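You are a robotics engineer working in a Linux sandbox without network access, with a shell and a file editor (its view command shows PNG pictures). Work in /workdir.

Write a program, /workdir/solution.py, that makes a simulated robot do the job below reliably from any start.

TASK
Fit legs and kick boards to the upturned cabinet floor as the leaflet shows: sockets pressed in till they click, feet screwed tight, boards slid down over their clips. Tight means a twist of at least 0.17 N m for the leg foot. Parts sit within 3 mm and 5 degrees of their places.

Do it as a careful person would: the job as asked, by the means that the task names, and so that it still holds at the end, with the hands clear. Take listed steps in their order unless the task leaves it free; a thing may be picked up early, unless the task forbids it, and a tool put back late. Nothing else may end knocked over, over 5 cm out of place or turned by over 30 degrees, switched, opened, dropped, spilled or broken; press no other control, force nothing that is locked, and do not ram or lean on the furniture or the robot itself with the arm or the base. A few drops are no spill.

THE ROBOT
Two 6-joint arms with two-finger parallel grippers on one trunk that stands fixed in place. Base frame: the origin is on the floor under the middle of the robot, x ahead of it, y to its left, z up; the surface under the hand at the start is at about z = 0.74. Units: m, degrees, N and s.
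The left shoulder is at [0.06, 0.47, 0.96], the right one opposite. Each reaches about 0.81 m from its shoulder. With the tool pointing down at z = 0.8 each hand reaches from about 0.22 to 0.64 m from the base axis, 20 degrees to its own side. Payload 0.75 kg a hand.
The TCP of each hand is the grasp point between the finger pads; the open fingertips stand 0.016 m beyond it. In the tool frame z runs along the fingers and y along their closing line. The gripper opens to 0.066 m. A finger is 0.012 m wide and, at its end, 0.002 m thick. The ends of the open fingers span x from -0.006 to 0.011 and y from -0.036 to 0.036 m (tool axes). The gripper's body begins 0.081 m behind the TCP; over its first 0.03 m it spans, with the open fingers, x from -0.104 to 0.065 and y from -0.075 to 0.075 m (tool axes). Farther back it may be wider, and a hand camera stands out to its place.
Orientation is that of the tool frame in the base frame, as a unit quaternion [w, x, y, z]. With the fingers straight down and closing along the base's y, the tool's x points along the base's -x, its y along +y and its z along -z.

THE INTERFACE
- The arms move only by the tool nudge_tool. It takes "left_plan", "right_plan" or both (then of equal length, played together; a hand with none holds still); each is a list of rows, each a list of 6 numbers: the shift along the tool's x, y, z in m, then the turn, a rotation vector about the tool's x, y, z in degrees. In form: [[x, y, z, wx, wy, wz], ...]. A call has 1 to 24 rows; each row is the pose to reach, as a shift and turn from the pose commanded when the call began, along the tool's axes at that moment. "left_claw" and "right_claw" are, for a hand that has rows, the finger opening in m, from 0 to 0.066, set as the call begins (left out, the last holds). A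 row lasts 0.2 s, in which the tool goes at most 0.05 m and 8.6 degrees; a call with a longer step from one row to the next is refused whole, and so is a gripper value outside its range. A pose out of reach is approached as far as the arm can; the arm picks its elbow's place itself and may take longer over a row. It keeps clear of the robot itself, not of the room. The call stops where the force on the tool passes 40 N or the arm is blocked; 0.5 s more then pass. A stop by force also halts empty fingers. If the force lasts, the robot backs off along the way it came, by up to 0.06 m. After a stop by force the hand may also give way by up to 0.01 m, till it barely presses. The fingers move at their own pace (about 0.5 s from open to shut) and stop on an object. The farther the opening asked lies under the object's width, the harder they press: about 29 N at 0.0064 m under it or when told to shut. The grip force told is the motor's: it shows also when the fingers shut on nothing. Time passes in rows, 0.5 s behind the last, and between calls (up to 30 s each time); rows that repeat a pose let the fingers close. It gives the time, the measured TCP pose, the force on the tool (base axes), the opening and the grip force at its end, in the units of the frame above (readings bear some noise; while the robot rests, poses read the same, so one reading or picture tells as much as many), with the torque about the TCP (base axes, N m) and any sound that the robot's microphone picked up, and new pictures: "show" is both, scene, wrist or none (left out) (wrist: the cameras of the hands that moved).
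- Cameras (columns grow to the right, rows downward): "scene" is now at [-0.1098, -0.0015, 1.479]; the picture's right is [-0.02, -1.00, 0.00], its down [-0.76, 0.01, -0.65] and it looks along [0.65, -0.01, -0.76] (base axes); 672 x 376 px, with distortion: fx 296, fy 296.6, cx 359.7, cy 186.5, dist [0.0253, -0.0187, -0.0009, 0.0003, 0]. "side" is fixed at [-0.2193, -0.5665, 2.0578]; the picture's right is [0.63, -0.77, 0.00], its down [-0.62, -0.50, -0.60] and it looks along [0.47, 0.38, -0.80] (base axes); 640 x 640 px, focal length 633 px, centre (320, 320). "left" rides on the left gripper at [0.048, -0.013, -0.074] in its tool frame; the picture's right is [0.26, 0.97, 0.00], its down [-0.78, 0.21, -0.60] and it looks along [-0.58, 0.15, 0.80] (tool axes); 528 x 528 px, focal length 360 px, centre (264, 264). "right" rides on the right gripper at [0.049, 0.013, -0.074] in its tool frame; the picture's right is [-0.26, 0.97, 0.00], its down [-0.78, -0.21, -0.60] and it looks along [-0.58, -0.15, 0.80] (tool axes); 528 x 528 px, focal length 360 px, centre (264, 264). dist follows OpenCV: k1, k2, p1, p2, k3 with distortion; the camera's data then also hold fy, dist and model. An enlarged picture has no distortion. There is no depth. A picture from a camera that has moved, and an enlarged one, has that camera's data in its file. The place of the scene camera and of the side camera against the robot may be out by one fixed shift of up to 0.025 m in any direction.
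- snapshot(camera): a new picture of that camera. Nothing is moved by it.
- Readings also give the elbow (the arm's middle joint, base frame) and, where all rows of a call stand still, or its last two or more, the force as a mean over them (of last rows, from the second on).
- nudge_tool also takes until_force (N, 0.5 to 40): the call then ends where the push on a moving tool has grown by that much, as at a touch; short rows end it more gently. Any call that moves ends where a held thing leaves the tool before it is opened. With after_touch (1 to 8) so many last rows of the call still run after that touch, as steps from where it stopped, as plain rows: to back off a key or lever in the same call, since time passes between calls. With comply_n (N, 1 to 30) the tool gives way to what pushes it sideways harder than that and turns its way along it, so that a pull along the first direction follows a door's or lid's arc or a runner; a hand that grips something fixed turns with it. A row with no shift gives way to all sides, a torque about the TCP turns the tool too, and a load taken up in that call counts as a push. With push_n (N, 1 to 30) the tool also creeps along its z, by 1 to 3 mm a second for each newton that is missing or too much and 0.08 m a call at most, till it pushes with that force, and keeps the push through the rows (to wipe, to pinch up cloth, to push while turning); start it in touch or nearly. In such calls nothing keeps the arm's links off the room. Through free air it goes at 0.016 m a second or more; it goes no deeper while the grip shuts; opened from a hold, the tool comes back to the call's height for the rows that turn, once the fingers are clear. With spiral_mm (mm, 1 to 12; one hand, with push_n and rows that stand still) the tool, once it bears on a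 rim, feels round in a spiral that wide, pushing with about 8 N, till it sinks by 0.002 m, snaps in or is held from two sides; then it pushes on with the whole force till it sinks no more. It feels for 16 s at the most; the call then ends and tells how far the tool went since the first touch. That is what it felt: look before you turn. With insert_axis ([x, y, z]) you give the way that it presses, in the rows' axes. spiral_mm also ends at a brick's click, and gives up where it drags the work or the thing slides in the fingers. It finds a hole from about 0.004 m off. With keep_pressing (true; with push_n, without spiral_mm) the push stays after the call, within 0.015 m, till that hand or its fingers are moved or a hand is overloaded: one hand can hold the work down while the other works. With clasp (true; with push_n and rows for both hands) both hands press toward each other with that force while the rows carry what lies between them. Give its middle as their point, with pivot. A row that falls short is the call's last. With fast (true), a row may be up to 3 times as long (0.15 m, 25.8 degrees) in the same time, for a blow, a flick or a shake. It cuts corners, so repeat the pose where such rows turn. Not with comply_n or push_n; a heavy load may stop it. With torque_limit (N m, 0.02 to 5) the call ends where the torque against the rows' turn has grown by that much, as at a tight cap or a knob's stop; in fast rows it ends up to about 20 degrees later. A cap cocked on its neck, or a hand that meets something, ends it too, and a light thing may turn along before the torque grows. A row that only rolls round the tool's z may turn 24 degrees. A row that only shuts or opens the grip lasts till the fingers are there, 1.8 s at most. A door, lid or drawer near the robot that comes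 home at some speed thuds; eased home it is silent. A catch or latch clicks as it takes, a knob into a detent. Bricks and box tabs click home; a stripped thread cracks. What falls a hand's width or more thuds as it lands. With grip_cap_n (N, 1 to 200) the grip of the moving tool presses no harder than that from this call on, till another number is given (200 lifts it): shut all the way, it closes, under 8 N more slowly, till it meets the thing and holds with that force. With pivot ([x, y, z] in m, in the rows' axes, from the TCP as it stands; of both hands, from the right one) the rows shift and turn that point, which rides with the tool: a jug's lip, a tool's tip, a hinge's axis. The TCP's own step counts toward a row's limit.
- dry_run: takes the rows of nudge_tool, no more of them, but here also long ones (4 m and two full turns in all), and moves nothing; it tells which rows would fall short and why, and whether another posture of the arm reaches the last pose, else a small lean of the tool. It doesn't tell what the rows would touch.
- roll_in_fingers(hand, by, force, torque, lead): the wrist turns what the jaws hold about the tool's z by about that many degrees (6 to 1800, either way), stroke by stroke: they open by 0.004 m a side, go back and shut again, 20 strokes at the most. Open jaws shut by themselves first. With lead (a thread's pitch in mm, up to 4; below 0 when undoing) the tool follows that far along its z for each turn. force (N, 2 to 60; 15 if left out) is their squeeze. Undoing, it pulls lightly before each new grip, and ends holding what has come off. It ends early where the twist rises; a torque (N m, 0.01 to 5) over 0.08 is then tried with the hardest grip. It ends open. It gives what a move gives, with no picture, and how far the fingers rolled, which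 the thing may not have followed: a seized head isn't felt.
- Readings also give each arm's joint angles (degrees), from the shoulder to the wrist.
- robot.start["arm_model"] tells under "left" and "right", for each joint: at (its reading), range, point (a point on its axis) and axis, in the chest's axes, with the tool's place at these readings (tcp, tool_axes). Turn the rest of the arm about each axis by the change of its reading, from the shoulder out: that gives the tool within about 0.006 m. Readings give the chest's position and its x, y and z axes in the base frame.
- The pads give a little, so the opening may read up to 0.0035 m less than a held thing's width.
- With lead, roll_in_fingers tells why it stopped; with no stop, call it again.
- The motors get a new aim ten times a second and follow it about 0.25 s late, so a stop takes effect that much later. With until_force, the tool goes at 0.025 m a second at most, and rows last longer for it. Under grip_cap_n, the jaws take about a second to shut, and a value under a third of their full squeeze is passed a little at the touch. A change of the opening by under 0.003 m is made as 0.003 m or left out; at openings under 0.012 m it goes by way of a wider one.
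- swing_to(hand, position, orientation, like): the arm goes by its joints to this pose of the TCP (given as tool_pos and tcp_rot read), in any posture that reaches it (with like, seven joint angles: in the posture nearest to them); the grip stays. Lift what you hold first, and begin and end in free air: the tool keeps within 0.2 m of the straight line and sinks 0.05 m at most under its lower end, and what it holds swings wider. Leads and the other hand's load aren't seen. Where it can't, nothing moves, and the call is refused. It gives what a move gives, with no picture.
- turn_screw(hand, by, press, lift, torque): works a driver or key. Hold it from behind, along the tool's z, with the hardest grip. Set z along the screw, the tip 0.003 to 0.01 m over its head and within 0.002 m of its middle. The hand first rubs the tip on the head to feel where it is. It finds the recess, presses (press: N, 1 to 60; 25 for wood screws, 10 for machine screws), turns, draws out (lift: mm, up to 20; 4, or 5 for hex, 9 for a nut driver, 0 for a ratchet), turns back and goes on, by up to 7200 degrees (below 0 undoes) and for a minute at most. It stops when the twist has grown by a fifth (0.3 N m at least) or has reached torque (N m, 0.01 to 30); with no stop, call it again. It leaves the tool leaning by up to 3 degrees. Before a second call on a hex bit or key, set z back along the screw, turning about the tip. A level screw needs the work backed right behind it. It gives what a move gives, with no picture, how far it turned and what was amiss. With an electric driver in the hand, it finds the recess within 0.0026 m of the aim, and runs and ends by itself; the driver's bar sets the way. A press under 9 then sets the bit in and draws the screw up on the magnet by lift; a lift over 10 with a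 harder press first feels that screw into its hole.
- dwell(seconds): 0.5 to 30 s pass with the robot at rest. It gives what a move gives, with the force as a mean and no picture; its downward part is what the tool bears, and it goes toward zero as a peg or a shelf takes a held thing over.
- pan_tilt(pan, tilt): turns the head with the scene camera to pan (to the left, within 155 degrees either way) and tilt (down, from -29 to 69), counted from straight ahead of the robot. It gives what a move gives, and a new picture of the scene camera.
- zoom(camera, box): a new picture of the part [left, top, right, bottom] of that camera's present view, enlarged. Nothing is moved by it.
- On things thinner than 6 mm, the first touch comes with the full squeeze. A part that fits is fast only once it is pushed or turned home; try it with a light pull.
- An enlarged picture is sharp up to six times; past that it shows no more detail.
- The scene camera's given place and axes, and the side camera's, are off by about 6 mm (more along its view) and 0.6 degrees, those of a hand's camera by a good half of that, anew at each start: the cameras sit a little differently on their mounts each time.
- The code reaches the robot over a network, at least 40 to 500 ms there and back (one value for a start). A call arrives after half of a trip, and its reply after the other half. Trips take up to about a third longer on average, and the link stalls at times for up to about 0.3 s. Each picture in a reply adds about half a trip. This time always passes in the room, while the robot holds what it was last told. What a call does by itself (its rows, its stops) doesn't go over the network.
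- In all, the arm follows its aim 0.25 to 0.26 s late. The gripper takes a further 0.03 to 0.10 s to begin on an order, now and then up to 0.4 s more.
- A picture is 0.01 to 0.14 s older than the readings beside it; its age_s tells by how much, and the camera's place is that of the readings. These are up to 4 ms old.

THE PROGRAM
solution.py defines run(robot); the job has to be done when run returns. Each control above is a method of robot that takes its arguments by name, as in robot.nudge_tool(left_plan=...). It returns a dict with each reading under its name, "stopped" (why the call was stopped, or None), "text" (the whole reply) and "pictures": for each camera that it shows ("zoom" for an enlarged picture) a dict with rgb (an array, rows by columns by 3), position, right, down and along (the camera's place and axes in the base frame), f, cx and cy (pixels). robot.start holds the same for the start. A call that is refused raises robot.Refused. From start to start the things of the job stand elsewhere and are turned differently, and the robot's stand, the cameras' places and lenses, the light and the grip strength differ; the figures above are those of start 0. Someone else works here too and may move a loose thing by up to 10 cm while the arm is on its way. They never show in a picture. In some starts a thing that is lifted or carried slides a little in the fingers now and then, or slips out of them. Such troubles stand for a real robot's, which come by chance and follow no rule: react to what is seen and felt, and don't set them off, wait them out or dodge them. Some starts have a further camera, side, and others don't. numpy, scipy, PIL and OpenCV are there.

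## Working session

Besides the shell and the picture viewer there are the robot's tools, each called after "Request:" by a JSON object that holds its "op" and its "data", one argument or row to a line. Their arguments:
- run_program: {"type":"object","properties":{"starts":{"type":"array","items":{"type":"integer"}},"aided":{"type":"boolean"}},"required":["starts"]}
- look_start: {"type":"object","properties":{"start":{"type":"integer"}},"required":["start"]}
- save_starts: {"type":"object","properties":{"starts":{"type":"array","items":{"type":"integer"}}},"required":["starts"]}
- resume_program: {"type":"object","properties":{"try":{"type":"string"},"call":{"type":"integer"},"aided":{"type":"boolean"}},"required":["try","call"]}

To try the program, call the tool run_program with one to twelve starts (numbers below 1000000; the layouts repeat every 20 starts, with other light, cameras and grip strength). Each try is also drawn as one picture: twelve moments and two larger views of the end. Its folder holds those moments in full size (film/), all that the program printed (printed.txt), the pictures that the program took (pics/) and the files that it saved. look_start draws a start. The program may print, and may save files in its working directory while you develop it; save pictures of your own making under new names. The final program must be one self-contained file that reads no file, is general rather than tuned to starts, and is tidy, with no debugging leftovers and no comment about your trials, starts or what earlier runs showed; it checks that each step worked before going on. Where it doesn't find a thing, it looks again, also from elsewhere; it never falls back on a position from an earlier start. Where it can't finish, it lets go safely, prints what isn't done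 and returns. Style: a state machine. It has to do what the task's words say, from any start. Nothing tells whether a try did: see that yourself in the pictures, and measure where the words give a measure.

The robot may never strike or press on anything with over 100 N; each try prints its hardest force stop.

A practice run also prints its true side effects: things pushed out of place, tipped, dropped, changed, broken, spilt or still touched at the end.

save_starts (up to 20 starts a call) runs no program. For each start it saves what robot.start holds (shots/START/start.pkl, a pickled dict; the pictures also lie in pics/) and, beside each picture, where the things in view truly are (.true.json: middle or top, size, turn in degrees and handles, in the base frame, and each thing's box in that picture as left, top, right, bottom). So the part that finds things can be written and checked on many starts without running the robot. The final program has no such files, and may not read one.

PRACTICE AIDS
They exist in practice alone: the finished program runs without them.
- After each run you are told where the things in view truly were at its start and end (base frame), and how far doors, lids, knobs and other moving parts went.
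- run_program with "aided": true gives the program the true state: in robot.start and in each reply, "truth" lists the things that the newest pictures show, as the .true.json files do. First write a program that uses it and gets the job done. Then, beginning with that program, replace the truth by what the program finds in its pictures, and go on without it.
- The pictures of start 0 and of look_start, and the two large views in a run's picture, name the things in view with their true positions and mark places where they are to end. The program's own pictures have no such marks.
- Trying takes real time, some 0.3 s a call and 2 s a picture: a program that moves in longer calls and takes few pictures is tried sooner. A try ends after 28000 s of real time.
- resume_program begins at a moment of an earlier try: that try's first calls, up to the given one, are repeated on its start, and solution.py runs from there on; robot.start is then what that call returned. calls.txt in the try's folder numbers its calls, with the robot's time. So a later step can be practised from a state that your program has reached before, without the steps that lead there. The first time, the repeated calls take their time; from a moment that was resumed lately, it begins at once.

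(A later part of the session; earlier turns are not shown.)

```bash
cd /workdir && cat src/p7_plan.py
```

```text
# ---------------------------------------------------------------- planning

PAD = np.array([2.5, 0.0, 8.0]) * MM
HOVER = 0.05
NEVER = 1e3
HOPELESS = 100.0
SKEWS = (-12, 12, -22, 22, -32, 32)
REGRIP = 4.0
SWEEP_STEP = 5
X, Y = np.eye(3)[:2]

# Where a kind can be pinched: point and width in millimetres, the closing line's turn from y, and extra cost.
# Only the pinches that cost less than 1 are good enough for fitting.
PINCHES = {
    SOCKETS: [((0, 0, 30.5), 40.6, 0, 0), ((11, 0, 32), 40.6, 0, 1.2), ((-11, 0, 32), 40.6, 0, 1.2), ((0, 0, 13.5), 53.4, 0, 2)],
    POSTS: [((0, 0, 58), 29.4, 0, 0), ((0, 0, 70), 29.4, 0, 0.5), ((0, 0, 40), 29.4, 0, 1), ((0, 0, 18), 29.4, 0, 1.2),
            ((6, 0, 73), 29.4, 0, 1.5), ((-6, 0, 73), 29.4, 0, 1.5)],
    CLIPS: [((0, 0, 10.5), 37.4, 0, 0), ((8, 0, 10.5), 53.3, 90, 0.7), ((11, 0, 9), 37.4, 0, 1.2), ((-11, 0, 9), 37.4, 0, 1.2)],
    FEET: [((0, 0, 32), 48.2, 0, 0), ((0, 0, 12), 20, 0, 2)],
    TRIMS: [((3.3, 9.6, 85), 27.8, 90, 0), ((9.6, 3.3, 85), 27.8, 0, 0), ((3.3, 9.6, 60), 27.8, 90, 1), ((9.6, 3.3, 60), 27.8, 0, 1),
            ((0, 18.8, 90), 21.2, 90, 6), ((18.8, 0, 90), 21.2, 0, 6), ((3.3, 3.3, 55), 39.3, 45, 5)],
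    **{kind: [((0, -8, 70), 16, 0, 0), ((0, -8, 78), 16, 0, 0.4), ((-20, -8, 71), 16, 0, 0.3), ((20, -8, 71), 16, 0, 0.3),
              ((0, -8, 20), 16, 0, 2)] + [((rail, y, z), 26.8, 90, 3) for y in (7.5, 9) for z in (45, 60)]
       for kind, rail in zip(BOARDS, (LONG_RAILS[0], SHORT_RAILS[1]))}}

# Where the shut fingertips push a part down, in millimetres.
CROWNS = {SOCKETS: (17.7, 0, 40), POSTS: (12, 12, 80), CLIPS: (27, 0, 11), TRIMS: (-1.5, -1.5, 90)}
FINGERTIP = np.array([2.5, 0.0, 16.0]) * MM

# The trim goes on leaning, so that the tips of its inner walls are lowest.
TRIM_TIPS = np.array([13.9, 13.9, 0.0]) * MM
TRIM_LEAN = 20


def skin(corners, spacing):
    """Points spread over a convex solid's surface."""
    shares = np.random.default_rng(0).dirichlet([0.4] * 3, 300)
    points = np.concatenate([corners, *(shares @ corners[face] for face in ConvexHull(corners).simplices)])
    return points[np.unique(points // spacing, axis=0, return_index=True)[1]]


@functools.cache
def hand_skin(sign):
    """Points on a shut hand, and the way each moves as it opens."""
    parts = [(skin(corners, spacing * MM), side) for side in (-1, 1) for corners, spacing in zip(finger(side, 0), (6, 15))]
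    parts += [(skin(corners, 19 * MM), 0) for corners in hand_body(sign)]
    return np.concatenate([points for points, _ in parts]), np.concatenate([np.full(len(points), side) for points, side in parts])


def hand_points(sign, tools, openings):
    points, sides = hand_skin(sign)
    points = points + np.multiply.outer(np.multiply.outer(np.broadcast_to(openings, len(tools)), sides / 2), Y)
    return apply(tools, points)


def tilt_of(tools):
    return np.arccos(np.clip(-tools[..., 2, 2], -1, 1)) / DEG


def backed(tools, distance):
    """Tool poses drawn back, half upward and half along the fingers."""
    out = np.array(tools)
    out[..., :3, 3] += distance * unit(UP - tools[..., :3, 2])
    return out


def leaning(trim, inward, depth, lean=TRIM_LEAN):
    """A trim's pose, leant toward the legs about its tips; these are moved by millimetres across each board and down."""
    tips = TRIM_TIPS + np.array([inward, inward, -depth]) * MM
    return trim @ pose(tips) @ step_pose(np.r_[0, 0, 0, unit(Y - X) * lean * DEG]) @ pose(-TRIM_TIPS)


@functools.cache
def grips_of(kind):
    """The tool's poses in a part's frame, with the width and the cost of each grip."""
    both_ways = not any(np.allclose(twin, turn("z", 180)) for twin in kind.twins)
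    rows = [(pose(np.array(point) * MM) @ turn("z", line + flip) @ turn("y", angle) @ TOOL_DOWN @ pose(-PAD), width * MM, cost)
            for point, width, line, cost in PINCHES[kind] for flip in (0, 180)[:1 + both_ways]
            for angle in np.r_[-70:71:5, 80:281:10]]
    tools, widths, costs = map(np.array, zip(*rows))
    gaps = np.array([kind.shape.distance(points) for points in hand_points(1, tools, widths + 2 * MM)])
    free = (gaps > np.where(hand_skin(1)[1], 0, 5 * MM)).all(1)
    free[free] = [fingers(width + 4 * MM).distance(apply(inverse(tool), kind.shape.points)).min() > 1.2 * MM
                  for tool, width in zip(tools[free], widths[free])]
    return tools[free], widths[free], costs[free]


def vagueness(arm, kind, grip, width):
    """How far a part may lie off along its x in this grip, for all that the hand's camera shows of it."""
    trace = Trace(arm.view_from(grip, width), kind.shape, np.eye(4), MM)
    if len(trace.index) < 6:
        return np.inf
    rates = np.array([trace.misses(step_pose(1e-5 * step)) for step in np.eye(6)]) / 1e-5
    return np.sqrt(np.linalg.inv(rates @ rates.T + np.eye(6))[0, 0])


def opening_for(width):
    return np.minimum(width + 14 * MM, OPEN)


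def strain(arm, tools):
    """How awkward these tool poses are for an arm."""
    joints, wrist_ahead = arm.solve(tools) / DEG, tools[..., 0, 3] - HAND_LENGTH * tools[..., 0, 2]
    near_limits = np.stack([(joints[..., 1] - 58) / 7, (40 - joints[..., 2]) / 13, (joints[..., 2] - 140) / 10,
                            (abs(joints[..., 3]) - 100) / 50, (24 - joints[..., 4]) / 10, (joints[..., 4] - 108) / 10,
                            (abs(joints[..., 5]) - 145) / 20, (0.18 - wrist_ahead) / 0.03])
    cost = (np.maximum(near_limits, 0) ** 2).sum(0) + (tilt_of(tools) / 45) ** 2 + (joints[..., 5] / 250) ** 2
    return np.nan_to_num(cost, nan=NEVER)


def clearance(world, points, ignore=(), mates=(), most=20 * MM):
    """For each set of points (sets, points, 3), its least distance from the bench and the things on it."""
    gaps = np.minimum(points[..., 2].min(1) - BENCH_Z + 5 * MM, most)
    things = [(thing, thing.corners) for thing in world.things if thing not in ignore]
    for tall in (False, True):
        group = [(thing, corners) for thing, corners in things if (thing.kind is CARDS) == tall]
        owners, which = np.nonzero(points[..., 2] < max([corners[:, 2].max() for _, corners in group], default=0) + most)
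        low = points[owners, which]
        for thing, corners in group:
            near = np.flatnonzero(abs(low[:, 1] - thing.middle[1]) < np.ptp(corners[:, 1]) / 2 + 2 * most)
            near = near[((low[near] > corners.min(0) - most) & (low[near] < corners.max(0) + most)).all(1)]
            np.minimum.at(gaps, owners[near], thing.distance(low[near]) + 6 * MM * (thing in mates))
    return gaps


def arm_clearance(world, arm, tools, openings, ignore=(), mates=(), most=20 * MM):
    """The same for a hand and its forearm."""
    gaps = []
    for k in range(0, len(tools), 1000):
        some = tools[k:k + 1000]
        links = chain(arm.shoulder, np.nan_to_num(arm.solve(some)))[1]
        forearm = links[:, 3:4] + (links[:, 2:3] - links[:, 3:4]) * np.linspace(0, 0.7, 12)[:, None] - 0.04 * UP
        hand = hand_points(arm.sign, some, np.broadcast_to(openings, len(tools))[k:k + 1000])
        hand[:, hand_skin(arm.sign)[1] == 0, 2] -= 5 * MM
        gaps.append(clearance(world, np.concatenate([hand, forearm], 1), ignore, mates, most))
    return np.concatenate(gaps or [[]])


def reach_costs(world, arm, stations, openings, ignore=(), mates=()):
    """The cost of working at the first of these tool poses and passing through the others."""
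    costs = strain(arm, stations[0])
    openings = np.broadcast_to(openings, costs.shape)
    for tools in stations[1:]:
        fine = costs < NEVER
        costs[fine] = np.maximum(costs[fine], strain(arm, tools[fine]))
    gaps = np.full(len(costs), 20 * MM)
    for tools in stations:
        fine = (costs < NEVER) & (gaps > 2 * MM)
        gaps[fine] = np.minimum(gaps[fine], arm_clearance(world, arm, tools[fine], openings[fine], ignore, mates))
    return np.where(gaps > 2 * MM, costs + (np.maximum(11 * MM - gaps, 0) / (4.5 * MM)) ** 2, NEVER)


def around(point, tilts, angles, tip):
    """Tool poses that bring a point of the tool to a point, leaning and turned by these angles."""
    return np.array([pose(point) @ turn("z", angle) @ turn("y", tilt) @ TOOL_DOWN @ pose(-tip) for tilt in tilts for angle in angles])


def wheel_of(frame):
    return apply(frame, 32 * MM * UP[None])[0]


def free_turn(world, arm, tools, foot):
    """For each pose in a sequence, through how many of the next ones the open hand can go on."""
    fine = reach_costs(world, arm, [tools, raised(tools, -foot.seat.short)], OPEN, [foot]) - (tilt_of(tools) / 45) ** 2 < 2.2
    fine[1:] &= abs(np.diff(np.nan_to_num(arm.solve(tools)), axis=0)).max(1) < 25 * DEG
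    stops = np.r_[np.flatnonzero(~fine), len(tools)]
    return stops[np.searchsorted(stops, np.arange(len(tools)))] - np.arange(len(tools))


def best_sweep(world, arms, foot):
    """The arm with the longest clockwise sweep about a foot's wheel, and the sweep's poses about the origin."""
    wheel, options = pose(wheel_of(world.home(foot.seat)) + foot.seat.short * UP), []
    for arm, tilt in itertools.product(arms, range(-60, 61, 5)):
        tools = around((0, 0, 0), [tilt], np.arange(360, -360, -SWEEP_STEP), PAD - 3 * MM * UP)
        runs = free_turn(world, arm, wheel @ tools, foot)
        options.append((runs.max() * (1 - abs(tilt) / 150), arm, tools[runs.argmax():][:runs.max()]))
    _, arm, sweep = max(options, key=lambda option: option[0])
    if len(sweep) < 4:
        raise Trouble("no hand can turn the foot")
    return arm, sweep


def best_push(world, arms, thing):
    """The arm and the tool's pose that best set the shut fingertips on top of a part."""
    crown = apply(thing.frame, np.array([CROWNS[thing.kind]]) * MM)[0]
    tools = around(crown, range(-60, 61, 10), range(0, 360, 15), FINGERTIP)
    stations = [tools, raised(tools, world.home(thing.seat)[2, 3] - thing.frame[2, 3]), raised(tools, 0.03)]
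    mates = [other for other in world.things if other.seat]
    costs = np.array([reach_costs(world, arm, stations, 0, [thing], mates) for arm in arms])
    if costs.min() >= NEVER:
        raise Trouble(f"no hand can push the {thing.kind.name} down")
    which, where = np.unravel_index(costs.argmin(), costs.shape)
    return arms[which], tools[where]


def best_lookout(world, arms, thing):
    """The arm and the posture that best hold the open hand's camera over a thing."""
    tools = around(np.r_[thing.middle[:2], thing.corners[:, 2].max() + 0.03], range(-50, 51, 10), range(0, 360, 30), FINGERTIP)
    costs = np.array([reach_costs(world, arm, [tools], OPEN) for arm in arms])
    if costs.min() >= NEVER:
        raise Trouble(f"no hand can look at the {thing.kind.name}")
    which, where = np.unravel_index(costs.argmin(), costs.shape)
    return arms[which], arms[which].solve(tools[where])


@dataclass
class Pick:
    """A way to take a thing up: the tool's pose in the thing's frame before the fingers shut, and after."""
    cost: float
    thing: Thing
    arm: Arm
    approach: np.ndarray
    grip: np.ndarray
    index: int
    width: float
    opening: float


class Routes:
    """The cheapest ways to bring parts of one kind to a seat, if need be by setting them down in between."""

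    def __init__(self, world, arms, seat):
        self.world, self.arms, self.seat, self.kind = world, arms, seat, seat.kind
        self.grips, self.widths, self.extra = grips_of(self.kind)
        self.twins = np.array(self.kind.twins)
        self.spots = self.onward = None

    def values(self):
        """For each arm and grip, the cost of the rest of the way."""
        values, exact = np.full((len(self.arms), len(self.grips)), NEVER), self.extra < 1
        for row, arm in zip(values, self.arms):
            row[exact] = self.fitting_costs(arm, self.grips[exact], self.widths[exact], self.world.loose(self.kind)).min(0)
        return values

    def fitting_costs(self, arm, grips, widths, ignore):
        """For each twin of the seat and each grip, the cost of fitting the part."""
        world, home = self.world, self.world.home(self.seat)
        tools = (home @ self.twins[:, None] @ grips).reshape(-1, 4, 4)
        low = raised(tools, self.seat.short)
        stations = [low, raised(tools, self.seat.depth + 0.015), raised(low, 0.015), raised(low, 0.035)]
        if self.kind is TRIMS:
            stations.append(leaning(raised(home, self.seat.depth), 6, -12) @ inverse(home) @ tools)
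        mates = [thing for thing in world.touching(Thing(self.kind, home)) if thing.seat] + [world.panel]
        costs = reach_costs(world, arm, stations, np.tile(widths + 8 * MM, len(self.twins)), ignore, mates)
        costs = 1.5 * costs + world.mishaps(arm, low)
        for k in np.flatnonzero(costs < NEVER) if self.kind in BOARDS else ():
            costs[k] += min(vagueness(arm, self.kind, grips[k], widths[k]) / (0.6 * MM), 3) ** 2
        costs += (np.maximum(tilt_of(tools @ arm.mount) - 70, 0) / (1 if self.kind is POSTS else 15)) ** 2
        return np.where(tilt_of(tools) < 68, np.minimum(costs, NEVER), NEVER).reshape(len(self.twins), -1)

    def table_costs(self, arm, frames, grips, openings, ignore, mates=(), thorough=True):
        """For parts that rest in these poses, the cost of each twin of each grip."""
        if len(frames) > 1 and len(frames) * len(self.twins) * len(grips) > 40000:
            return np.concatenate([self.table_costs(arm, half, grips, openings, ignore, mates, thorough)
                                   for half in np.array_split(frames, 2)])
        tools = frames[:, None, None] @ self.twins[:, None] @ grips
        costs, steep = np.full(tools.shape[:3], NEVER), tilt_of(tools) < 76
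        tools, openings = tools[steep], np.broadcast_to(openings, steep.shape)[steep]
        stations = [tools] + [backed(tools, 0.3 * HOVER), backed(tools, HOVER), raised(tools, 0.03)] * thorough
        costs[steep] = reach_costs(self.world, arm, stations, openings, ignore, [self.world.panel, *mates])
        costs[steep] += self.world.mishaps(arm, tools)
        return costs

    def free_spots(self, rests, ignore, use_floor, count=36):
        """Poses in which a part can be set down with room around it, and with the bench behind it as the head sees it."""
        world = self.world
        ticks = [np.arange(low + 0.03, high - 0.03, 0.012) for low, high in (world.bench * [1, 0.88]).T]
        places = np.stack(np.meshgrid(*ticks, [BENCH_Z]), -1).reshape(-1, 3)
        places = places[world.panel.covers(places, -0.028) & use_floor | ~world.panel.covers(places, 0.03)]
        places += UP * world.support(self.kind, places)[:, None]
        room = np.minimum.reduce([thing.distance(places + 0.01 * UP) for thing in world.things[1:] if thing not in ignore])
        merit = np.minimum(room, 0.08) - 0.2 * np.linalg.norm(places[:, :2] - (0.32, 0), axis=1)
        merit[(room < 0.032) | (places[:, 0] > 0.62)] = -np.inf
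        spots = []
        while count and merit.max() > -np.inf:
            place, count = places[merit.argmax()], count - 1
            merit[np.linalg.norm(places - place, axis=1) < 0.05] = -np.inf
            spots += [pose(place) @ turn("z", angle) @ rest for rest in rests
                      for angle in np.arange(0, self.kind.span(rest) - 8, 15)]
        spots = np.reshape(spots, (-1, 4, 4))
        points = apply(spots, self.kind.skin)
        sound = ((points[..., :2] > world.bench[0]) & (points[..., :2] < world.bench[1])).all((1, 2))
        sound &= world.panel.covers(points).all(1) | ~world.panel.covers(points, 8 * MM).any(1)
        points[..., 2] += 0.015
        return spots[sound & (clearance(world, points, (*ignore, world.panel)) > 0.014)]

    def add_detours(self, things, use_floor=True):
        """Work out, backward from the seat, what it costs to go on from each free spot."""
        rests = self.kind.rests[:1] if self.kind.upright(things[0].frame) else self.kind.rests
        ignore = things if len(things) == 1 else ()
        self.spots = self.free_spots(rests, ignore, use_floor)
        usual = np.flatnonzero((self.extra < 1) | (len(rests) > 1))
        costs = np.array([self.table_costs(arm, self.spots, self.grips[usual], opening_for(self.widths[usual]), ignore,
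                                           thorough=False).min(1) for arm in self.arms]) + self.extra[usual]
        for _ in range(3):
            self.onward = np.minimum(REGRIP + (0.5 * costs + self.values[:, None, usual]).min((0, 2)), NEVER / 5)
            self.values[:, usual] = np.minimum(self.values[:, usual], (0.5 * costs + self.onward[:, None]).min(1, initial=NEVER))

    def set_down(self, arm, grip, width, thing):
        """The cost of going on by way of a free spot, and the part's pose there."""
        if self.spots is None:
            self.add_detours([thing])
        costs = self.table_costs(arm, self.spots, grip[None], min(width + 10 * MM, OPEN), [thing])[..., 0]
        costs = 0.5 * costs + self.onward[:, None]
        if not costs.size or costs.min() > NEVER / 2:
            return NEVER, None
        spot, twin = np.unravel_index(costs.argmin(), costs.shape)
        return costs.min(), self.spots[spot] @ self.twins[twin]

    def picks(self, things, skews=(0,)):
        """The ways to take these things up; a skewed grip lets the part turn in the closing fingers."""
        for thing, skew, arm in itertools.product(things, skews, self.arms):
            frame = spun(thing.frame, thing.middle, turn("z", skew))
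            widths = self.widths * (1 + 0.7 * abs(np.sin(skew * DEG)))
            mates = [other for other in self.world.touching(thing) if other.seat]
            for openings, tight in ((opening_for(widths), 0), (np.minimum(widths + 8 * MM, OPEN), 1)):
                costs = self.table_costs(arm, frame[None], self.grips, openings, [thing], mates)[0]
                for k in np.flatnonzero((costs.min(0) < NEVER) & (openings - widths > 6 * MM)):
                    grip = self.twins[costs[:, k].argmin()] @ self.grips[k]
                    cost = costs[:, k].min() + self.extra[k] + tight + (skew / 13) ** 2
                    yield Pick(cost, thing, arm, inverse(thing.frame) @ frame @ grip, grip, k, self.widths[k], openings[k])

    def ease(self, thing):
        return min((pick.cost for pick in self.picks([thing])), default=NEVER)

    def best_shift(self, thing):
        """The narrowest pick of a fitted part, with the fingers clear of its other walls."""
        def rank(pick):
            room = fingers(pick.opening).distance(apply(inverse(pick.grip), self.kind.shape.points)).min()
            return pick.width, pick.opening, pick.cost + 2 * max(3.3 - room / MM, 0)

        return min(self.picks([thing]), key=rank)

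    def best_pick(self, things):
        """The first move of the cheapest way for any of these things, with the whole way's cost."""
        picks = list(self.picks(things))
        ways = [(pick.cost + self.values[self.arms.index(pick.arm), pick.index], pick) for pick in picks]
        cost, best = min(ways, key=lambda way: way[0], default=(NEVER, None))
        for upright in (True, False):
            group = [thing for thing in things if self.kind.upright(thing.frame) == upright]
            if group and cost > (REGRIP + 3 if upright or len(group) == len(things) else HOPELESS):
                self.add_detours(group)
                cost, best = self.best_detour([pick for pick in picks if pick.thing in group], cost, best)
                if cost > 2 * REGRIP + 3:
                    cost, best = self.best_detour(self.picks(group, SKEWS), cost, best)
        return cost, best

    def best_detour(self, picks, cost=NEVER, best=None):
        """The cheapest of these picks by way of a free spot, if it beats the best so far."""
        for pick in sorted(picks, key=lambda pick: pick.cost)[:60]:
            if pick.cost + self.onward.min(initial=NEVER) < cost:
                whole = pick.cost + self.set_down(pick.arm, pick.grip, pick.width, pick.thing)[0]
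                if whole < cost:
                    cost, best = whole, pick
        return cost, best
```

```bash
cd /workdir && cat src/p6_things.py
```

```text
# ---------------------------------------------------------------- things

def resting(shape, down):
    """A shape's pose when it lies at the origin on the face that looks this way."""
    planes = ConvexHull(shape.corners).equations
    plane = planes[(planes[:, :3] @ down).argmax()]
    frame = pose(rotation=Rotation.align_vectors(-UP, plane[:3])[0].as_matrix())
    return shift(*-(frame[:2, :3] @ shape.middle), -plane[3]) @ frame


@dataclass(eq=False)
class Kind:
    """A sort of thing: its tint is a span of brightness and one of warmth, both against the bench's."""
    name: str
    shape: Shape
    count: int
    tint: tuple
    downs: tuple = ()
    twins: tuple = (np.eye(4),)
    metal: bool = False
    rails: tuple = ()

    def __post_init__(self):
        shape = self.shape
        self.rests = [resting(shape, down) for down in ((0, 0, -1), *self.downs)]
        points = np.random.default_rng(0).uniform(shape.low, shape.high, (3000, 3))
        self.filling = points[shape.distance(points) < -0.8 * MM][:90]
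        self.plain = self.filling[(abs(self.filling[:, :1] / MM - self.rails) > 19).all(1)]
        self.skin = shape.points[::max(1, len(shape.points) // 200)]

    def span(self, rest):
        """The turn in degrees after which a part that rests in this way looks the same again."""
        return 360 / len([twin for twin in self.twins if np.allclose(twin[:3, :3] @ rest[2, :3], rest[2, :3])])

    def upright(self, frame):
        return any((frame @ twin)[2, 2] > 0.95 for twin in self.twins)

    def alike(self, frame, other, distance, degrees):
        """Whether two poses are within this distance and turn, for all that the part's symmetry shows."""
        apart = np.linalg.norm((frame - other)[:3] @ np.r_[self.shape.middle, 1])
        turned_by = max(((frame @ twin)[:3, :3] * other[:3, :3]).sum() for twin in self.twins)
        return apart < distance and turned_by > 1 + 2 * np.cos(degrees * DEG)

    def marks(self, frame):
        """Points of a thing in this pose that show its tint; bright metal shows it on top only."""
        points = apply(frame, self.plain)
        if self.metal and abs(frame[2, 2]) > 0.9:
            points[:, 2] = apply(frame, self.shape.corners)[:, 2].max()
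        return points


def turns(count):
    return tuple(turn("z", 360 * k / count) for k in range(count))


def flipped(shape, axis):
    return pose(UP * shape.high[2]) @ step_pose(np.r_[0, 0, 0, np.pi * unit(np.array(axis, float))])


def by_bore(frame, view, others=()):
    """A post's pose, turned end for end unless its bore shows where the pose has it."""
    eye = apply(inverse(frame), view.eye[None])[0]
    top = eye[2] > POST.middle[2]
    end = POST.high[2] * top * UP
    rim, bore = (apply(frame, end + radius * MM * SPOKES) for radius in (13, 9.6))
    seen = view.clear(rim, others) & view.clear(bore, others)
    if unit(eye - end)[2] * (1 if top else -1) < 0.25 or seen.sum() < 8:
        return frame
    outer, inner = (view.sample(view.shades, view.pixels(ring[seen])).mean(1) for ring in (rim, bore))
    return frame if (np.median(abs(outer - inner)) > 0.15) == top else frame @ flipped(POST, (1, 0, 0))


WOOD, WALNUT = (-0.6, 0.7, 0.09, 0.5), (-1.7, -0.3, 0.1, 0.52)
BOARD_DOWNS = (0, -1, 0), (0, 1, 0), (0, 0, 1)
SOCKETS = Kind("socket", SOCKET, 4, (-4, -0.65, -0.5, -0.02), ((1, 0, 0.26), (0, 0, 1)), turns(4))
POSTS = Kind("post", POST, 4, (-1.5, -0.2, -0.45, -0.08), ((1, 0, 0), (0, 0, 1)), turns(4))
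CLIPS = Kind("clip", CLIP, 4, (-1.6, 0.5, 0.55, 3), ((0, 1, 0), (-1, 0, 0)), (np.eye(4), flipped(CLIP, (1, 0, 0))))
FEET = Kind("foot", FOOT, 4, (-4, 1, -0.5, -0.09), ((1, 0, -0.54), (0, 0, 1)), turns(16))
LONG_BOARDS = Kind("long board", LONG_BOARD, 1, WALNUT, BOARD_DOWNS, rails=LONG_RAILS)
SHORT_BOARDS = Kind("short board", SHORT_BOARD, 1, WALNUT, BOARD_DOWNS, rails=SHORT_RAILS)
TRIMS = Kind("corner trim", TRIM, 1, (-0.8, 0.3, -0.45, -0.11), ((-1, 0, 0), (1, 0, 0), (1, 1, 0)),
             (np.eye(4), flipped(TRIM, (1, 1, 0))), metal=True)
STRIPS = Kind("strip", STRIP, 1, WOOD, (), turns(2))
RACKS = Kind("rack", RACK, 1, WOOD, (), turns(2))
PANELS = Kind("floor", PANEL, 1, WOOD)
CARDS = Kind("leaflet", CARD, 1, WOOD)
BOARDS = LONG_BOARDS, SHORT_BOARDS
PARTS = *BOARDS, POSTS, FEET, SOCKETS, CLIPS, TRIMS
POCKET = 8 * MM
MOST_TRIES = 8
BENCH = np.array([[-0.232, -0.67], [0.42, 0.67]])


@dataclass(eq=False)
class Thing:
    """A thing on the bench.

    One that has a seat is fast once it is found pressed or screwed home. Its misfit is the share
    of the tolerance by which it stands off, and it is askew if it is to be shifted within its play.
    The twist is a trim's turn in its seat as a hand's camera saw it.
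    """
    kind: Kind
    frame: np.ndarray
    seat: object = None
    score: float = 1.0
    faint: bool = False
    fast: bool = False
    askew: bool = False
    misfit: float = 0.0
    twist: float = 0.0
    tries: int = 0
    origin: np.ndarray = None

    @property
    def middle(self):
        return apply(self.frame, self.kind.shape.middle[None])[0]

    @property
    def corners(self):
        return apply(self.frame, self.kind.shape.corners)

    def loosen(self):
        self.seat, self.fast, self.askew, self.misfit, self.origin = None, False, False, 0.0, self.frame

    def distance(self, points):
        return self.kind.shape.distance(apply(inverse(self.frame), points))

    def covers(self, points, margin=0.0):
        """Whether points lie over this thing's base."""
        local, shape = apply(inverse(self.frame), points)[..., :2], self.kind.shape
        return ((local > shape.low[:2] - margin) & (local < shape.high[:2] + margin)).all(-1)


def screens(things, around=None, margin=1.5 * MM):
    """These things as what may hide another; with a thing given, only its neighbours."""
    return [(thing.kind.shape, thing.frame, margin) for thing in things if around is None or thing is not around
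            and np.linalg.norm(thing.middle - around.middle) < thing.kind.shape.radius + around.kind.shape.radius + 0.1]


class Finder:
    """Finds things in one view by their tints and their edges."""

    def __init__(self, view, world):
        self.view, self.world, self.tints = view, world, {}
        self.shrink = max(1, round(1.2 * MM * view.focal / (view.eye[2] - BENCH_Z)))
        ticks = [np.arange(*span, 4 * MM) for span in world.bench.T]
        self.grid = np.stack(np.meshgrid(*ticks, [BENCH_Z]), -1).reshape(-1, 3)
        self.grid = self.grid[view.shows(view.pixels(self.grid))]
        small = cv2.resize(view.shades, None, fx=1 / self.shrink, fy=1 / self.shrink, interpolation=cv2.INTER_AREA)
        pixels = (np.moveaxis(np.indices(small.shape[:2])[::-1], 0, -1) + 0.5) * self.shrink - 0.5
        ground = view.on_level(pixels, BENCH_Z)[..., :2]
        self.unseen = ((ground < world.bench[0]) | (ground > world.bench[1])).any(-1).astype(np.uint8)
        self.unseen[[0, -1]] = self.unseen[:, [0, -1]] = 1
        for hulls, frame, margin in view.screens:
            self.paint(self.unseen, hulls, frame, 2 * margin)
        small = small - self.bench_shade(small)
        self.brightness, self.warmth = small.mean(2), small[..., 0] - small[..., 2]

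    def bench_shade(self, small):
        """The bench's own colour at each pixel, as a smooth surface."""
        y, x = np.indices(small.shape[:2]) / max(small.shape) - 0.5
        terms = np.dstack([x ** i * y ** j for i in range(4) for j in range(4 - i)]).astype(np.float32)
        bare = self.grid[self.sample(self.hidden(self.world.things), self.grid) == 0][::5]
        if len(bare) < 100:
            return np.median(small, (0, 1))
        known, shades = self.sample(terms, bare), self.sample(small, bare)
        level = np.median(shades, 0)
        misses = shades - level
        for width in (0.3, 0.15, 0.1, 0.07):
            weighted = known.T * np.exp(-(misses.mean(1) / width) ** 2 - (misses.std(1) / 0.04) ** 2)
            factors = np.linalg.solve(weighted @ known + 0.02 * np.eye(known.shape[1]), weighted @ (shades - level))
            misses = shades - level - known @ factors
        return level + terms @ factors

    def pixels(self, points):
        return (self.view.pixels(points) + 0.5) / self.shrink - 0.5

    def sample(self, image, points):
        x, y = np.moveaxis(np.clip(self.pixels(points).round(), 0, np.array(image.shape[1::-1]) - 1).astype(int), -1, 0)
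        return image[y, x]

    def paint(self, mask, hulls, frame, margin):
        for cloud in hulls.clouds:
            cloud = apply(frame, cloud)
            depth = ((cloud - self.view.eye) @ self.view.frame[:3, 2]).clip(0.02)
            outline = cv2.convexHull(self.pixels(cloud).clip(-5000, 5000).round().astype(np.int32))
            cv2.fillConvexPoly(mask, outline, 1)
            cv2.polylines(mask, [outline], True, 1, 1 + int(2 * margin * self.view.focal / depth.mean() / self.shrink))

    def hidden(self, things):
        """The pixels that are off the bench, or taken up by the hand or by these things."""
        mask = self.unseen.copy()
        for thing in things:
            self.paint(mask, thing.kind.shape, thing.frame, 1.5 * MM)
        return mask

    def tinted(self, tint):
        """For each pixel, from 1 where it has this tint to -1."""
        if tint not in self.tints:
            margins = [(self.brightness - tint[0]) / 0.1, (tint[1] - self.brightness) / 0.1,
                       (self.warmth - tint[2]) / 0.04, (tint[3] - self.warmth) / 0.04]
            self.tints[tint] = np.clip(np.minimum.reduce(margins), -1, 1)
        return self.tints[tint]

    def evidence(self, kind, but=None):
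        """The kind's tint; where a known thing shows, nothing counts against it, nor for it if they look alike."""
        things = self.world.all(CARDS, *PARTS) if kind in PARTS else self.world.things
        things = [thing for thing in things if thing is not but]
        alike = [thing for thing in things if max(thing.kind.tint[2], kind.tint[2]) < min(thing.kind.tint[3], kind.tint[3])]
        tint = self.tinted(kind.tint)
        return np.where(self.hidden(things), 0.7 * np.maximum(tint, 0) * (1 - self.hidden(alike)), tint)

    def guesses(self, kind, rest, evidence, count):
        """The likeliest rough poses of a kind that rests in this way."""
        shape = kind.shape
        places = self.grid + UP * self.world.support(kind, self.grid)[:, None]
        near = cv2.dilate(cv2.blur(evidence, (3, 3)), np.ones((17, 17), np.uint8))
        places = places[self.sample(near, places + UP * kind.marks(rest)[:, 2].mean()) > 0.3]
        places = places[~self.world.behind_card(places)]
        reach = np.linalg.norm(apply(rest, shape.corners)[:, :2], axis=1).max()
        span = kind.span(rest)
        angles = np.linspace(0, span, round(span * DEG * reach / (6 * MM)), endpoint=False)
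        cells = np.unique((places[:, :2] // 0.12) @ [1, 100], return_inverse=True)[1]
        fills, groups = [], []
        for k, angle in enumerate(angles):
            points = kind.marks(turn("z", angle) @ rest)
            fill = self.sample(evidence, places[:, None] + points[:10]).mean(1)
            fill[fill > -0.1] = self.sample(evidence, places[fill > -0.1, None] + points[10:]).mean(1)
            fills.append(fill)
            groups += [(fill[cells == cell].max(), k, cell) for cell in np.unique(cells[fill > 0.1])]
        rows = []
        for best, k, cell in sorted(groups)[-200:]:
            chosen = (cells == cell) & (fills[k] > max(0.1, best - 0.45))
            centre = places[chosen].mean(0)
            guess = Thing(kind, pose(centre) @ turn("z", angles[k]) @ rest)
            others = screens(self.world.all(*PARTS), guess)
            edges = edge_scores(self.view, shape, guess.frame, places[chosen] - centre, 3 * MM, others)
            rows += list(np.c_[edges * (1 + fills[k][chosen]), np.full(len(edges), angles[k]), places[chosen]])
        rows = np.reshape(rows, (-1, 5))
        while count and len(rows):
            _, angle, *place = rows[rows[:, 0].argmax()]
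            yield pose(place) @ turn("z", angle) @ rest, 2 * MM / reach / DEG
            alike = abs((rows[:, 1] - angle + span / 2) % span - span / 2) < 50
            rows, count = rows[~alike | (np.linalg.norm(rows[:, 2:] - place, axis=1) > 0.016)], count - 1

    def rate(self, thing, evidence=None):
        """Score how well a thing shows at its place; give how much of it is in sight, and the edges it explains."""
        shape, others = thing.kind.shape, screens(self.world.things, thing)
        trace = Trace(self.view, shape, thing.frame, 1.5 * MM, others)
        thing.score = 0.0
        if len(trace.index) < 12:
            return 0.0, 0.0
        weights, trust = trace.pull(thing.frame, 0.5 * MM)[1], trace.trust
        evidence = self.evidence(thing.kind, thing) if evidence is None else evidence
        votes = self.sample(evidence, thing.kind.marks(thing.frame))
        tint = np.clip(0.4 + votes.sum() / (abs(votes).sum() + 12), 0, 1)
        thing.score = tint * np.average(weights, weights=trust) * min(1.0, 0.5 + trace.sight)
        return trace.sight, (tint * weights - 0.3) @ trust * shape.spacing

    def refine(self, thing, radius, angles=(0,)):
        """The pose near a thing's own in which it shows best."""
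        shape, others = thing.kind.shape, screens(self.world.things, thing)
        frame = search_shape(shape, thing.frame, self.view, radius, angles, others, 1.5 * MM)
        return fit_shape(shape, frame, self.view, blurs=(1.5, 0.8, 0.5), others=others)[0]

    def candidates(self, kind, lying):
        evidence = self.evidence(kind).astype(np.float32)
        count = 4 + self.world.missing(kind) * (4 if kind in (CLIPS, TRIMS) else 1)
        upright = [kind.rests[0]] + [shift(z=POCKET) @ kind.rests[0]] * (kind in BOARDS)
        guesses = [guess for rest in upright + kind.rests[1:] * lying for guess in self.guesses(kind, rest, evidence, count)]
        found = []
        for frame, angle in guesses + [(frame, 1) for frame in self.world.niches(kind)]:
            thing = Thing(kind, frame)
            thing.frame = self.refine(thing, 6.1 * MM, (-angle, 0, angle))
            found.append((self.rate(thing, evidence)[1] * (1.15 if frame[2, 2] > 0.9 else 1), thing))
        if lying and self.world.failures and guesses and max(found, key=lambda one: one[0])[1].score < 0.7:
            propped = self.propped(kind, [frame for frame, _ in guesses], evidence)
            found += [(0.92 * self.rate(thing, evidence)[1], thing) for thing in propped]
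        return found

    def propped(self, kind, frames, evidence):
        """Parts at any slant, bred from these poses over a few generations to suit the picture."""
        shape, world, view = kind.shape, self.world, self.view
        for spread, coarse, kept in ((40, 4, 24), (20, 3, 16), (10, 2.2, 10), (5, 1.5, 6)):
            rated, shifts = [], disc(5 * coarse * MM, coarse * MM)
            for number, frame in zip(range(30 * kept), itertools.cycle(frames)):
                guess, spin = Thing(kind, frame), world.random.normal(0, spread * DEG * world.random.random(), 3)
                guess.frame = spun(frame, guess.middle, step_pose(np.r_[0, 0, 0, spin * (number >= len(frames))]))
                fills = self.sample(evidence, shifts[:, None] + apply(guess.frame, kind.plain)).mean(1)
                scores = edge_scores(view, shape, guess.frame, shifts, coarse * MM) * (1 + fills) ** 2
                area = cv2.contourArea(cv2.convexHull(view.pixels(guess.corners).astype(np.float32)))
                rated.append((scores.max() * area ** 0.5, pose(shifts[scores.argmax()]) @ guess.frame))
            best = []
            for _, frame in sorted(rated, key=lambda one: -one[0]):
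                if len(best) < kept and not any(kind.alike(frame, other, 3 * coarse * MM, 0.7 * spread) for other in best):
                    best.append(frame)
            frames = [landed for frame in best for landed in world.landings(kind, frame, view.eye)[:2]] or best
        centre, shifts = kind.filling.mean(0), disc(shape.radius / 4 + 5 * MM, 1.5 * MM)
        for frame, flip in itertools.product(best, (np.eye(4), *(turn(axis, 180) for axis in "xyz"))):
            others = screens(world.all(*PARTS), Thing(kind, frame))
            frame = frame @ spun(np.eye(4), centre, flip)
            frame = locate(shape, view, [frame], shifts, FREE, others, blurs=(2, 1.5, 1, 0.7))[0]
            things = [Thing(kind, fit_shape(shape, landed, view, (0, 1, 3, 4, 5), (1.5, 0.8, 0.5), others)[0])
                      for landed in world.landings(kind, frame, view.eye)]
            yield from filter(world.steady, things)

    def add(self, kinds, least, lying=False):
        """Put the best suited things of these kinds into the world, up to their numbers."""
        found = [one for kind in kinds if self.world.missing(kind) for one in self.candidates(kind, lying)]
        for _, thing in sorted(found, key=lambda one: -one[0]):
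            if self.world.missing(thing.kind) and not self.world.overlaps(thing):
                self.rate(thing)
                if thing.score > least + 0.2 * self.world.refuted(thing):
                    thing.faint = thing.kind in PARTS and thing.score < 0.5
                    self.world.things.append(thing)

    def review(self):
        """Drop the loose things that no longer show where they were; whether there were any."""
        gone = []
        for thing in self.world.loose(*PARTS, STRIPS, RACKS):
            frame, before = thing.frame, thing.score
            thing.frame = self.refine(thing, 4.6 * MM)
            if self.rate(thing)[0] > 0.35 and thing.score < min(0.3, 0.5 * before):
                gone.append(thing)
            thing.frame, thing.score = frame, max(thing.score, 0.8 * before)
        self.world.things = [thing for thing in self.world.things if thing not in gone]
        return bool(gone)

    def judge(self, thing):
        """Measure a fitted board or trim, less strictly after each try; a board may turn out to be beside its seat."""
        seat, home, middle = thing.seat, self.world.home(thing.seat), pose(thing.kind.shape.middle)
        if thing.kind is TRIMS:
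            thing.frame = locate(TRIM, self.view, turned(TRIM, home, range(-9, 10, 3)), disc(5 * MM, 0.6 * MM), LEVEL,
                                 screens(self.world.things, thing, 0), 6, blurs=(1, 0.6, 0.4, 0.3))[0]
        else:
            thing.frame = self.refine(thing, 0.04)
        x, y, *_, angle = pose_step(inverse(home @ middle) @ thing.frame @ middle)
        thing.misfit = max(np.hypot(x, y) / (3 * MM), max(abs(angle), abs(thing.twist)) / (5 * DEG))
        allowed = np.interp(thing.tries, (1, MOST_TRIES), (0.62 if thing.kind is TRIMS else 0.76, 0.9))
        cramped = bool(self.world.empty(STEPS[-1])) and seat.away * x < 0.8 * MM
        thing.askew = thing.tries < MOST_TRIES and (cramped or thing.misfit > allowed)
        if thing.kind in BOARDS and thing.misfit > 2:
            thing.loosen()

    def add_card(self):
        shifts = disc(0.16, 3 * MM)
        shifts = shifts[abs(shifts[:, 0]) < 0.05]
        frames = [self.world.floor @ shift(0.265, 0, BENCH_Z - FLOOR_Z) @ turn("z", angle) @ turn("y", 25)
                  for angle in range(-15, 16)]
        scores = np.array([edge_scores(self.view, CARD, frame, shifts, 3 * MM) for frame in frames])
        which, where = np.unravel_index(scores.argmax(), scores.shape)
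        self.world.things.append(Thing(CARDS, pose(shifts[where]) @ frames[which]))

    def complete(self):
        """Look for all that is missing: first for what shows clearly, then for the rest."""
        if self.world.missing(CARDS):
            self.add_card()
        self.add((STRIPS,), 0.06)
        self.add(BOARDS, 0.35, lying=True)
        self.add((RACKS,), 0.15)
        for least, lying in ((0.58, False), (0.45, True), (0.33, True)):
            self.add(PARTS, least, lying)
        self.add((STRIPS, RACKS), 0.15)

    def find_floor(self):
        """Follow the cabinet floor, which is loose, to where it now lies."""
        world = self.world
        others = screens(world.things, world.panel)
        for radius, angles, step in ((0.012, range(-2, 3), 1.2 * MM), (0.12, range(-30, 31), 3 * MM)):
            frame = search_shape(PANEL, world.floor, self.view, radius, angles, others, step)
            frame, share = fit_shape(PANEL, frame, self.view, blurs=(3, 1.5, 0.8, 0.5, 0.3), others=others)
            if share > 0.5:
                return world.move_floor(frame)
        raise Trouble("the cabinet floor was not made out")


@dataclass(eq=False)
class Seat:
    """A part's place in the floor's frame, what guides it, how deep it goes, and how far short it is let go.

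    For a board, away is the sense along its length that leads from the corner.
    """
    kind: Kind
    frame: np.ndarray
    guides: tuple
    depth: float
    short: float = 0.0
    away: int = 0

    def aside(self, lengthwise, outward):
        """A board's shift by so many millimetres away from the corner and from the legs."""
        return shift(self.away * lengthwise * MM, -abs(self.away) * outward * MM)

    @property
    def ease(self):
        """The shift within its play that leaves room between the trim and the boards' ends."""
        return shift(-0.5 * MM, -0.5 * MM) if self.kind is TRIMS else self.aside(1.6, 0.3)


def on_leg(kind, leg, guide, bottom, depth, angle=0, short=0):
    return Seat(kind, pose(LEGS[leg] + bottom * MM * UP) @ turn("z", angle), (guide,), depth * MM, short * MM)


# The leaflet's steps. Legs are numbered front left, front right, back right, back left.
STEPS = (
    [on_leg(SOCKETS, leg, PANELS, -11, 11) for leg in (3, 2, 0, 1)],
    [on_leg(POSTS, leg, SOCKETS, 5, 24) for leg in (3, 2, 0, 1)],
    [on_leg(CLIPS, leg, POSTS, 29, 56, 180) for leg in (0, 1)],
    [on_leg(CLIPS, 2, POSTS, 29, 56, -90), on_leg(CLIPS, 1, POSTS, 43, 42, -90)],
    [on_leg(FEET, leg, POSTS, 63.7, 21.2, short=12) for leg in (3, 2, 0, 1)],
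    [Seat(LONG_BOARDS, shift(-100.8 * MM, 15 * MM) @ turn("z", -90), (CLIPS,), 43 * MM, away=-1)],
    [Seat(SHORT_BOARDS, shift(7.5 * MM, -120.8 * MM), (CLIPS,), 57 * MM, away=1)],
    [Seat(TRIMS, shift(-108.8 * MM, -128.8 * MM), BOARDS, 90 * MM, 16.5 * MM)])
SEATS = [seat for step in STEPS for seat in step]


class World:
    """What is known to be on the bench, and what went wrong so far."""

    def __init__(self, floor):
        self.panel = Thing(PANELS, floor)
        self.things, self.bench = [self.panel], BENCH + floor[:2, 3]
        self.failures, self.phantoms, self.random = [], [], np.random.default_rng(0)

    @property
    def floor(self):
        return self.panel.frame

    def home(self, seat):
        return self.floor @ seat.frame

    def berth(self, seat):
        """Where a part stands when it is let go in a seat."""
        return raised(self.home(seat), seat.short)

    def guides(self, seat):
        """The things along which a part slides into a seat, the lowest first."""
        near = self.touching(Thing(seat.kind, self.home(seat)))
        return sorted((thing for thing in near if thing.kind in seat.guides and (thing.seat or thing.kind is PANELS)),
                      key=lambda thing: round(thing.frame[2, 3], 3))

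    def mouth(self, seat, guide):
        """The point at which a part enters a guide."""
        points, top = apply(self.home(seat), seat.kind.shape.points), guide.corners[:, 2].max()
        near = points[guide.distance(points) < 3 * MM]
        return np.r_[(near.min(0) + near.max(0))[:2] / 2, top]

    def all(self, *kinds):
        return [thing for thing in self.things if thing.kind in kinds]

    def loose(self, *kinds):
        return [thing for thing in self.all(*kinds) if not thing.seat]

    def unfinished(self):
        return [thing for thing in self.things if thing.seat and (thing.askew or not thing.fast)]

    def missing(self, kind):
        return kind.count - len(self.all(kind))

    def empty(self, seats):
        filled = [thing.seat for thing in self.things]
        return [seat for seat in seats if seat not in filled]

    def open_seats(self):
        """The seats still to be filled in the first step that is not done."""
        return next(filter(None, map(self.empty, STEPS)), [])

    def niches(self, kind):
        """Poses inside other things in which one of this kind may stand."""
        if kind is RACKS:
            return [raised(board.frame @ shift(x * MM, y * MM), BENCH_Z - board.frame[2, 3]) for board in self.loose(*BOARDS)
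                    if board.kind.upright(board.frame) for x in range(-30, 31, 10) for y in (-46, 30)]
        return [frame for seat in self.open_seats() if seat.kind is kind for frame in (self.home(seat), self.berth(seat))]

    def adopt(self):
        """Count the loose parts that stand in an open seat as put there."""
        for thing, seat in itertools.product(self.loose(*PARTS), self.open_seats()):
            if thing.kind is seat.kind and not thing.seat and self.empty([seat]):
                for frame, twin in itertools.product((self.home(seat), self.berth(seat)), thing.kind.twins):
                    if (np.array(gap(thing.frame @ twin, frame)) < (4 * MM, 12 * DEG)).all():
                        thing.seat, thing.frame = seat, frame

    def touching(self, thing):
        points = apply(thing.frame, thing.kind.shape.points)
        return [other for other in self.things if other is not thing and other.distance(points).min() < 3 * MM]

    def dismiss(self, thing):
        self.things.remove(thing)
        self.phantoms.append(thing)

    def refuted(self, thing):
        """How often a closer look found no such thing at this place."""
        return sum(other.kind is thing.kind and np.linalg.norm(other.middle - thing.middle) < 0.012 for other in self.phantoms)

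    def mishaps(self, arm, tools):
        """The extra cost of tool poses that are like those in which something went wrong."""
        costs = np.zeros(len(tools))
        for failed in (tool for other, tool in self.failures if other is arm):
            near = np.linalg.norm(tools[:, :2, 3] - failed[:2, 3], axis=1) < 0.035
            costs += 2.0 * near * ((tools[:, :3, :3] * failed[:3, :3]).sum((1, 2)) > 2.9)
        return costs

    def move_floor(self, frame):
        for thing in self.things:
            if thing is not self.panel and (thing.seat or self.on_floor(thing)):
                thing.frame = frame @ inverse(self.floor) @ thing.frame
        self.panel.frame = frame

    def on_floor(self, thing):
        return self.panel.covers(thing.middle[None])[0]

    def support(self, kind, points):
        """How far above the bench a thing of this kind stands at these points."""
        heights = np.zeros(len(points))
        for holder, kinds, height in ((PANELS, PARTS, FLOOR_Z - BENCH_Z), (STRIPS, (FEET,), POCKET)):
            for thing in self.all(holder) if kind in kinds else ():
                heights[thing.covers(points)] = height
        return heights

    def gaps(self, thing, points):
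        """How far a thing's points are from the bench and from its neighbours."""
        return np.minimum.reduce([points[..., 2] - BENCH_Z] + [shape.distance(apply(inverse(frame), points))
                                                               for shape, frame, _ in screens(self.things, thing)])

    def landings(self, kind, frame, eye):
        """The poses along the line of sight in which a part at this slant bears on the bench or on a thing."""
        thing = Thing(kind, frame)
        ray = (thing.middle - eye) / (thing.middle - eye)[2]
        rises = BENCH_Z - thing.corners[:, 2].min() + np.arange(0, 0.12, 2 * MM)
        free = self.gaps(thing, apply(frame, kind.skin) + rises[:, None, None] * ray).min(1) > -2 * MM
        return [pose(rise * ray) @ frame for rise in rises[free & ~np.r_[False, free[:-1]]]]

    def steady(self, thing):
        """Whether a thing's middle lies between the points at which it bears."""
        points = apply(thing.frame, thing.kind.shape.points)
        bearing = points[self.gaps(thing, points) < 7 * MM] - thing.middle
        return (bearing @ SPOKES.T).max(0, initial=-1).min() > -5 * MM

    def behind_card(self, points):
        local = apply(inverse(self.all(CARDS)[0].frame), points)
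        return (local[:, 0] > -3 * MM) & (abs(local[:, 1]) < CARD.high[1])

    def overlaps(self, thing):
        if thing.kind in PARTS and self.behind_card(thing.corners).any():
            return True
        points = apply(thing.frame, thing.kind.filling)
        rivals = self.all(*PARTS) if thing.kind in PARTS else self.things
        return any((other.distance(points) < (-MM if other.seat else 3 * MM)).mean() > (0.5 if other.seat else 0.08)
                   for other in rivals if other is not thing)

    def without(self, things):
        world = copy.copy(self)
        world.things = [thing for thing in self.things if thing not in things]
        return world

    def foreseen(self, kind):
        """This world with all that is fitted before the last part of a kind, and that part's seat."""
        seat = [seat for seat in SEATS if seat.kind is kind][-1]
        later = self.without(())
        later.things += [Thing(other.kind, self.home(other), other) for other in self.empty(SEATS[:SEATS.index(seat)])]
        return later, seat
```

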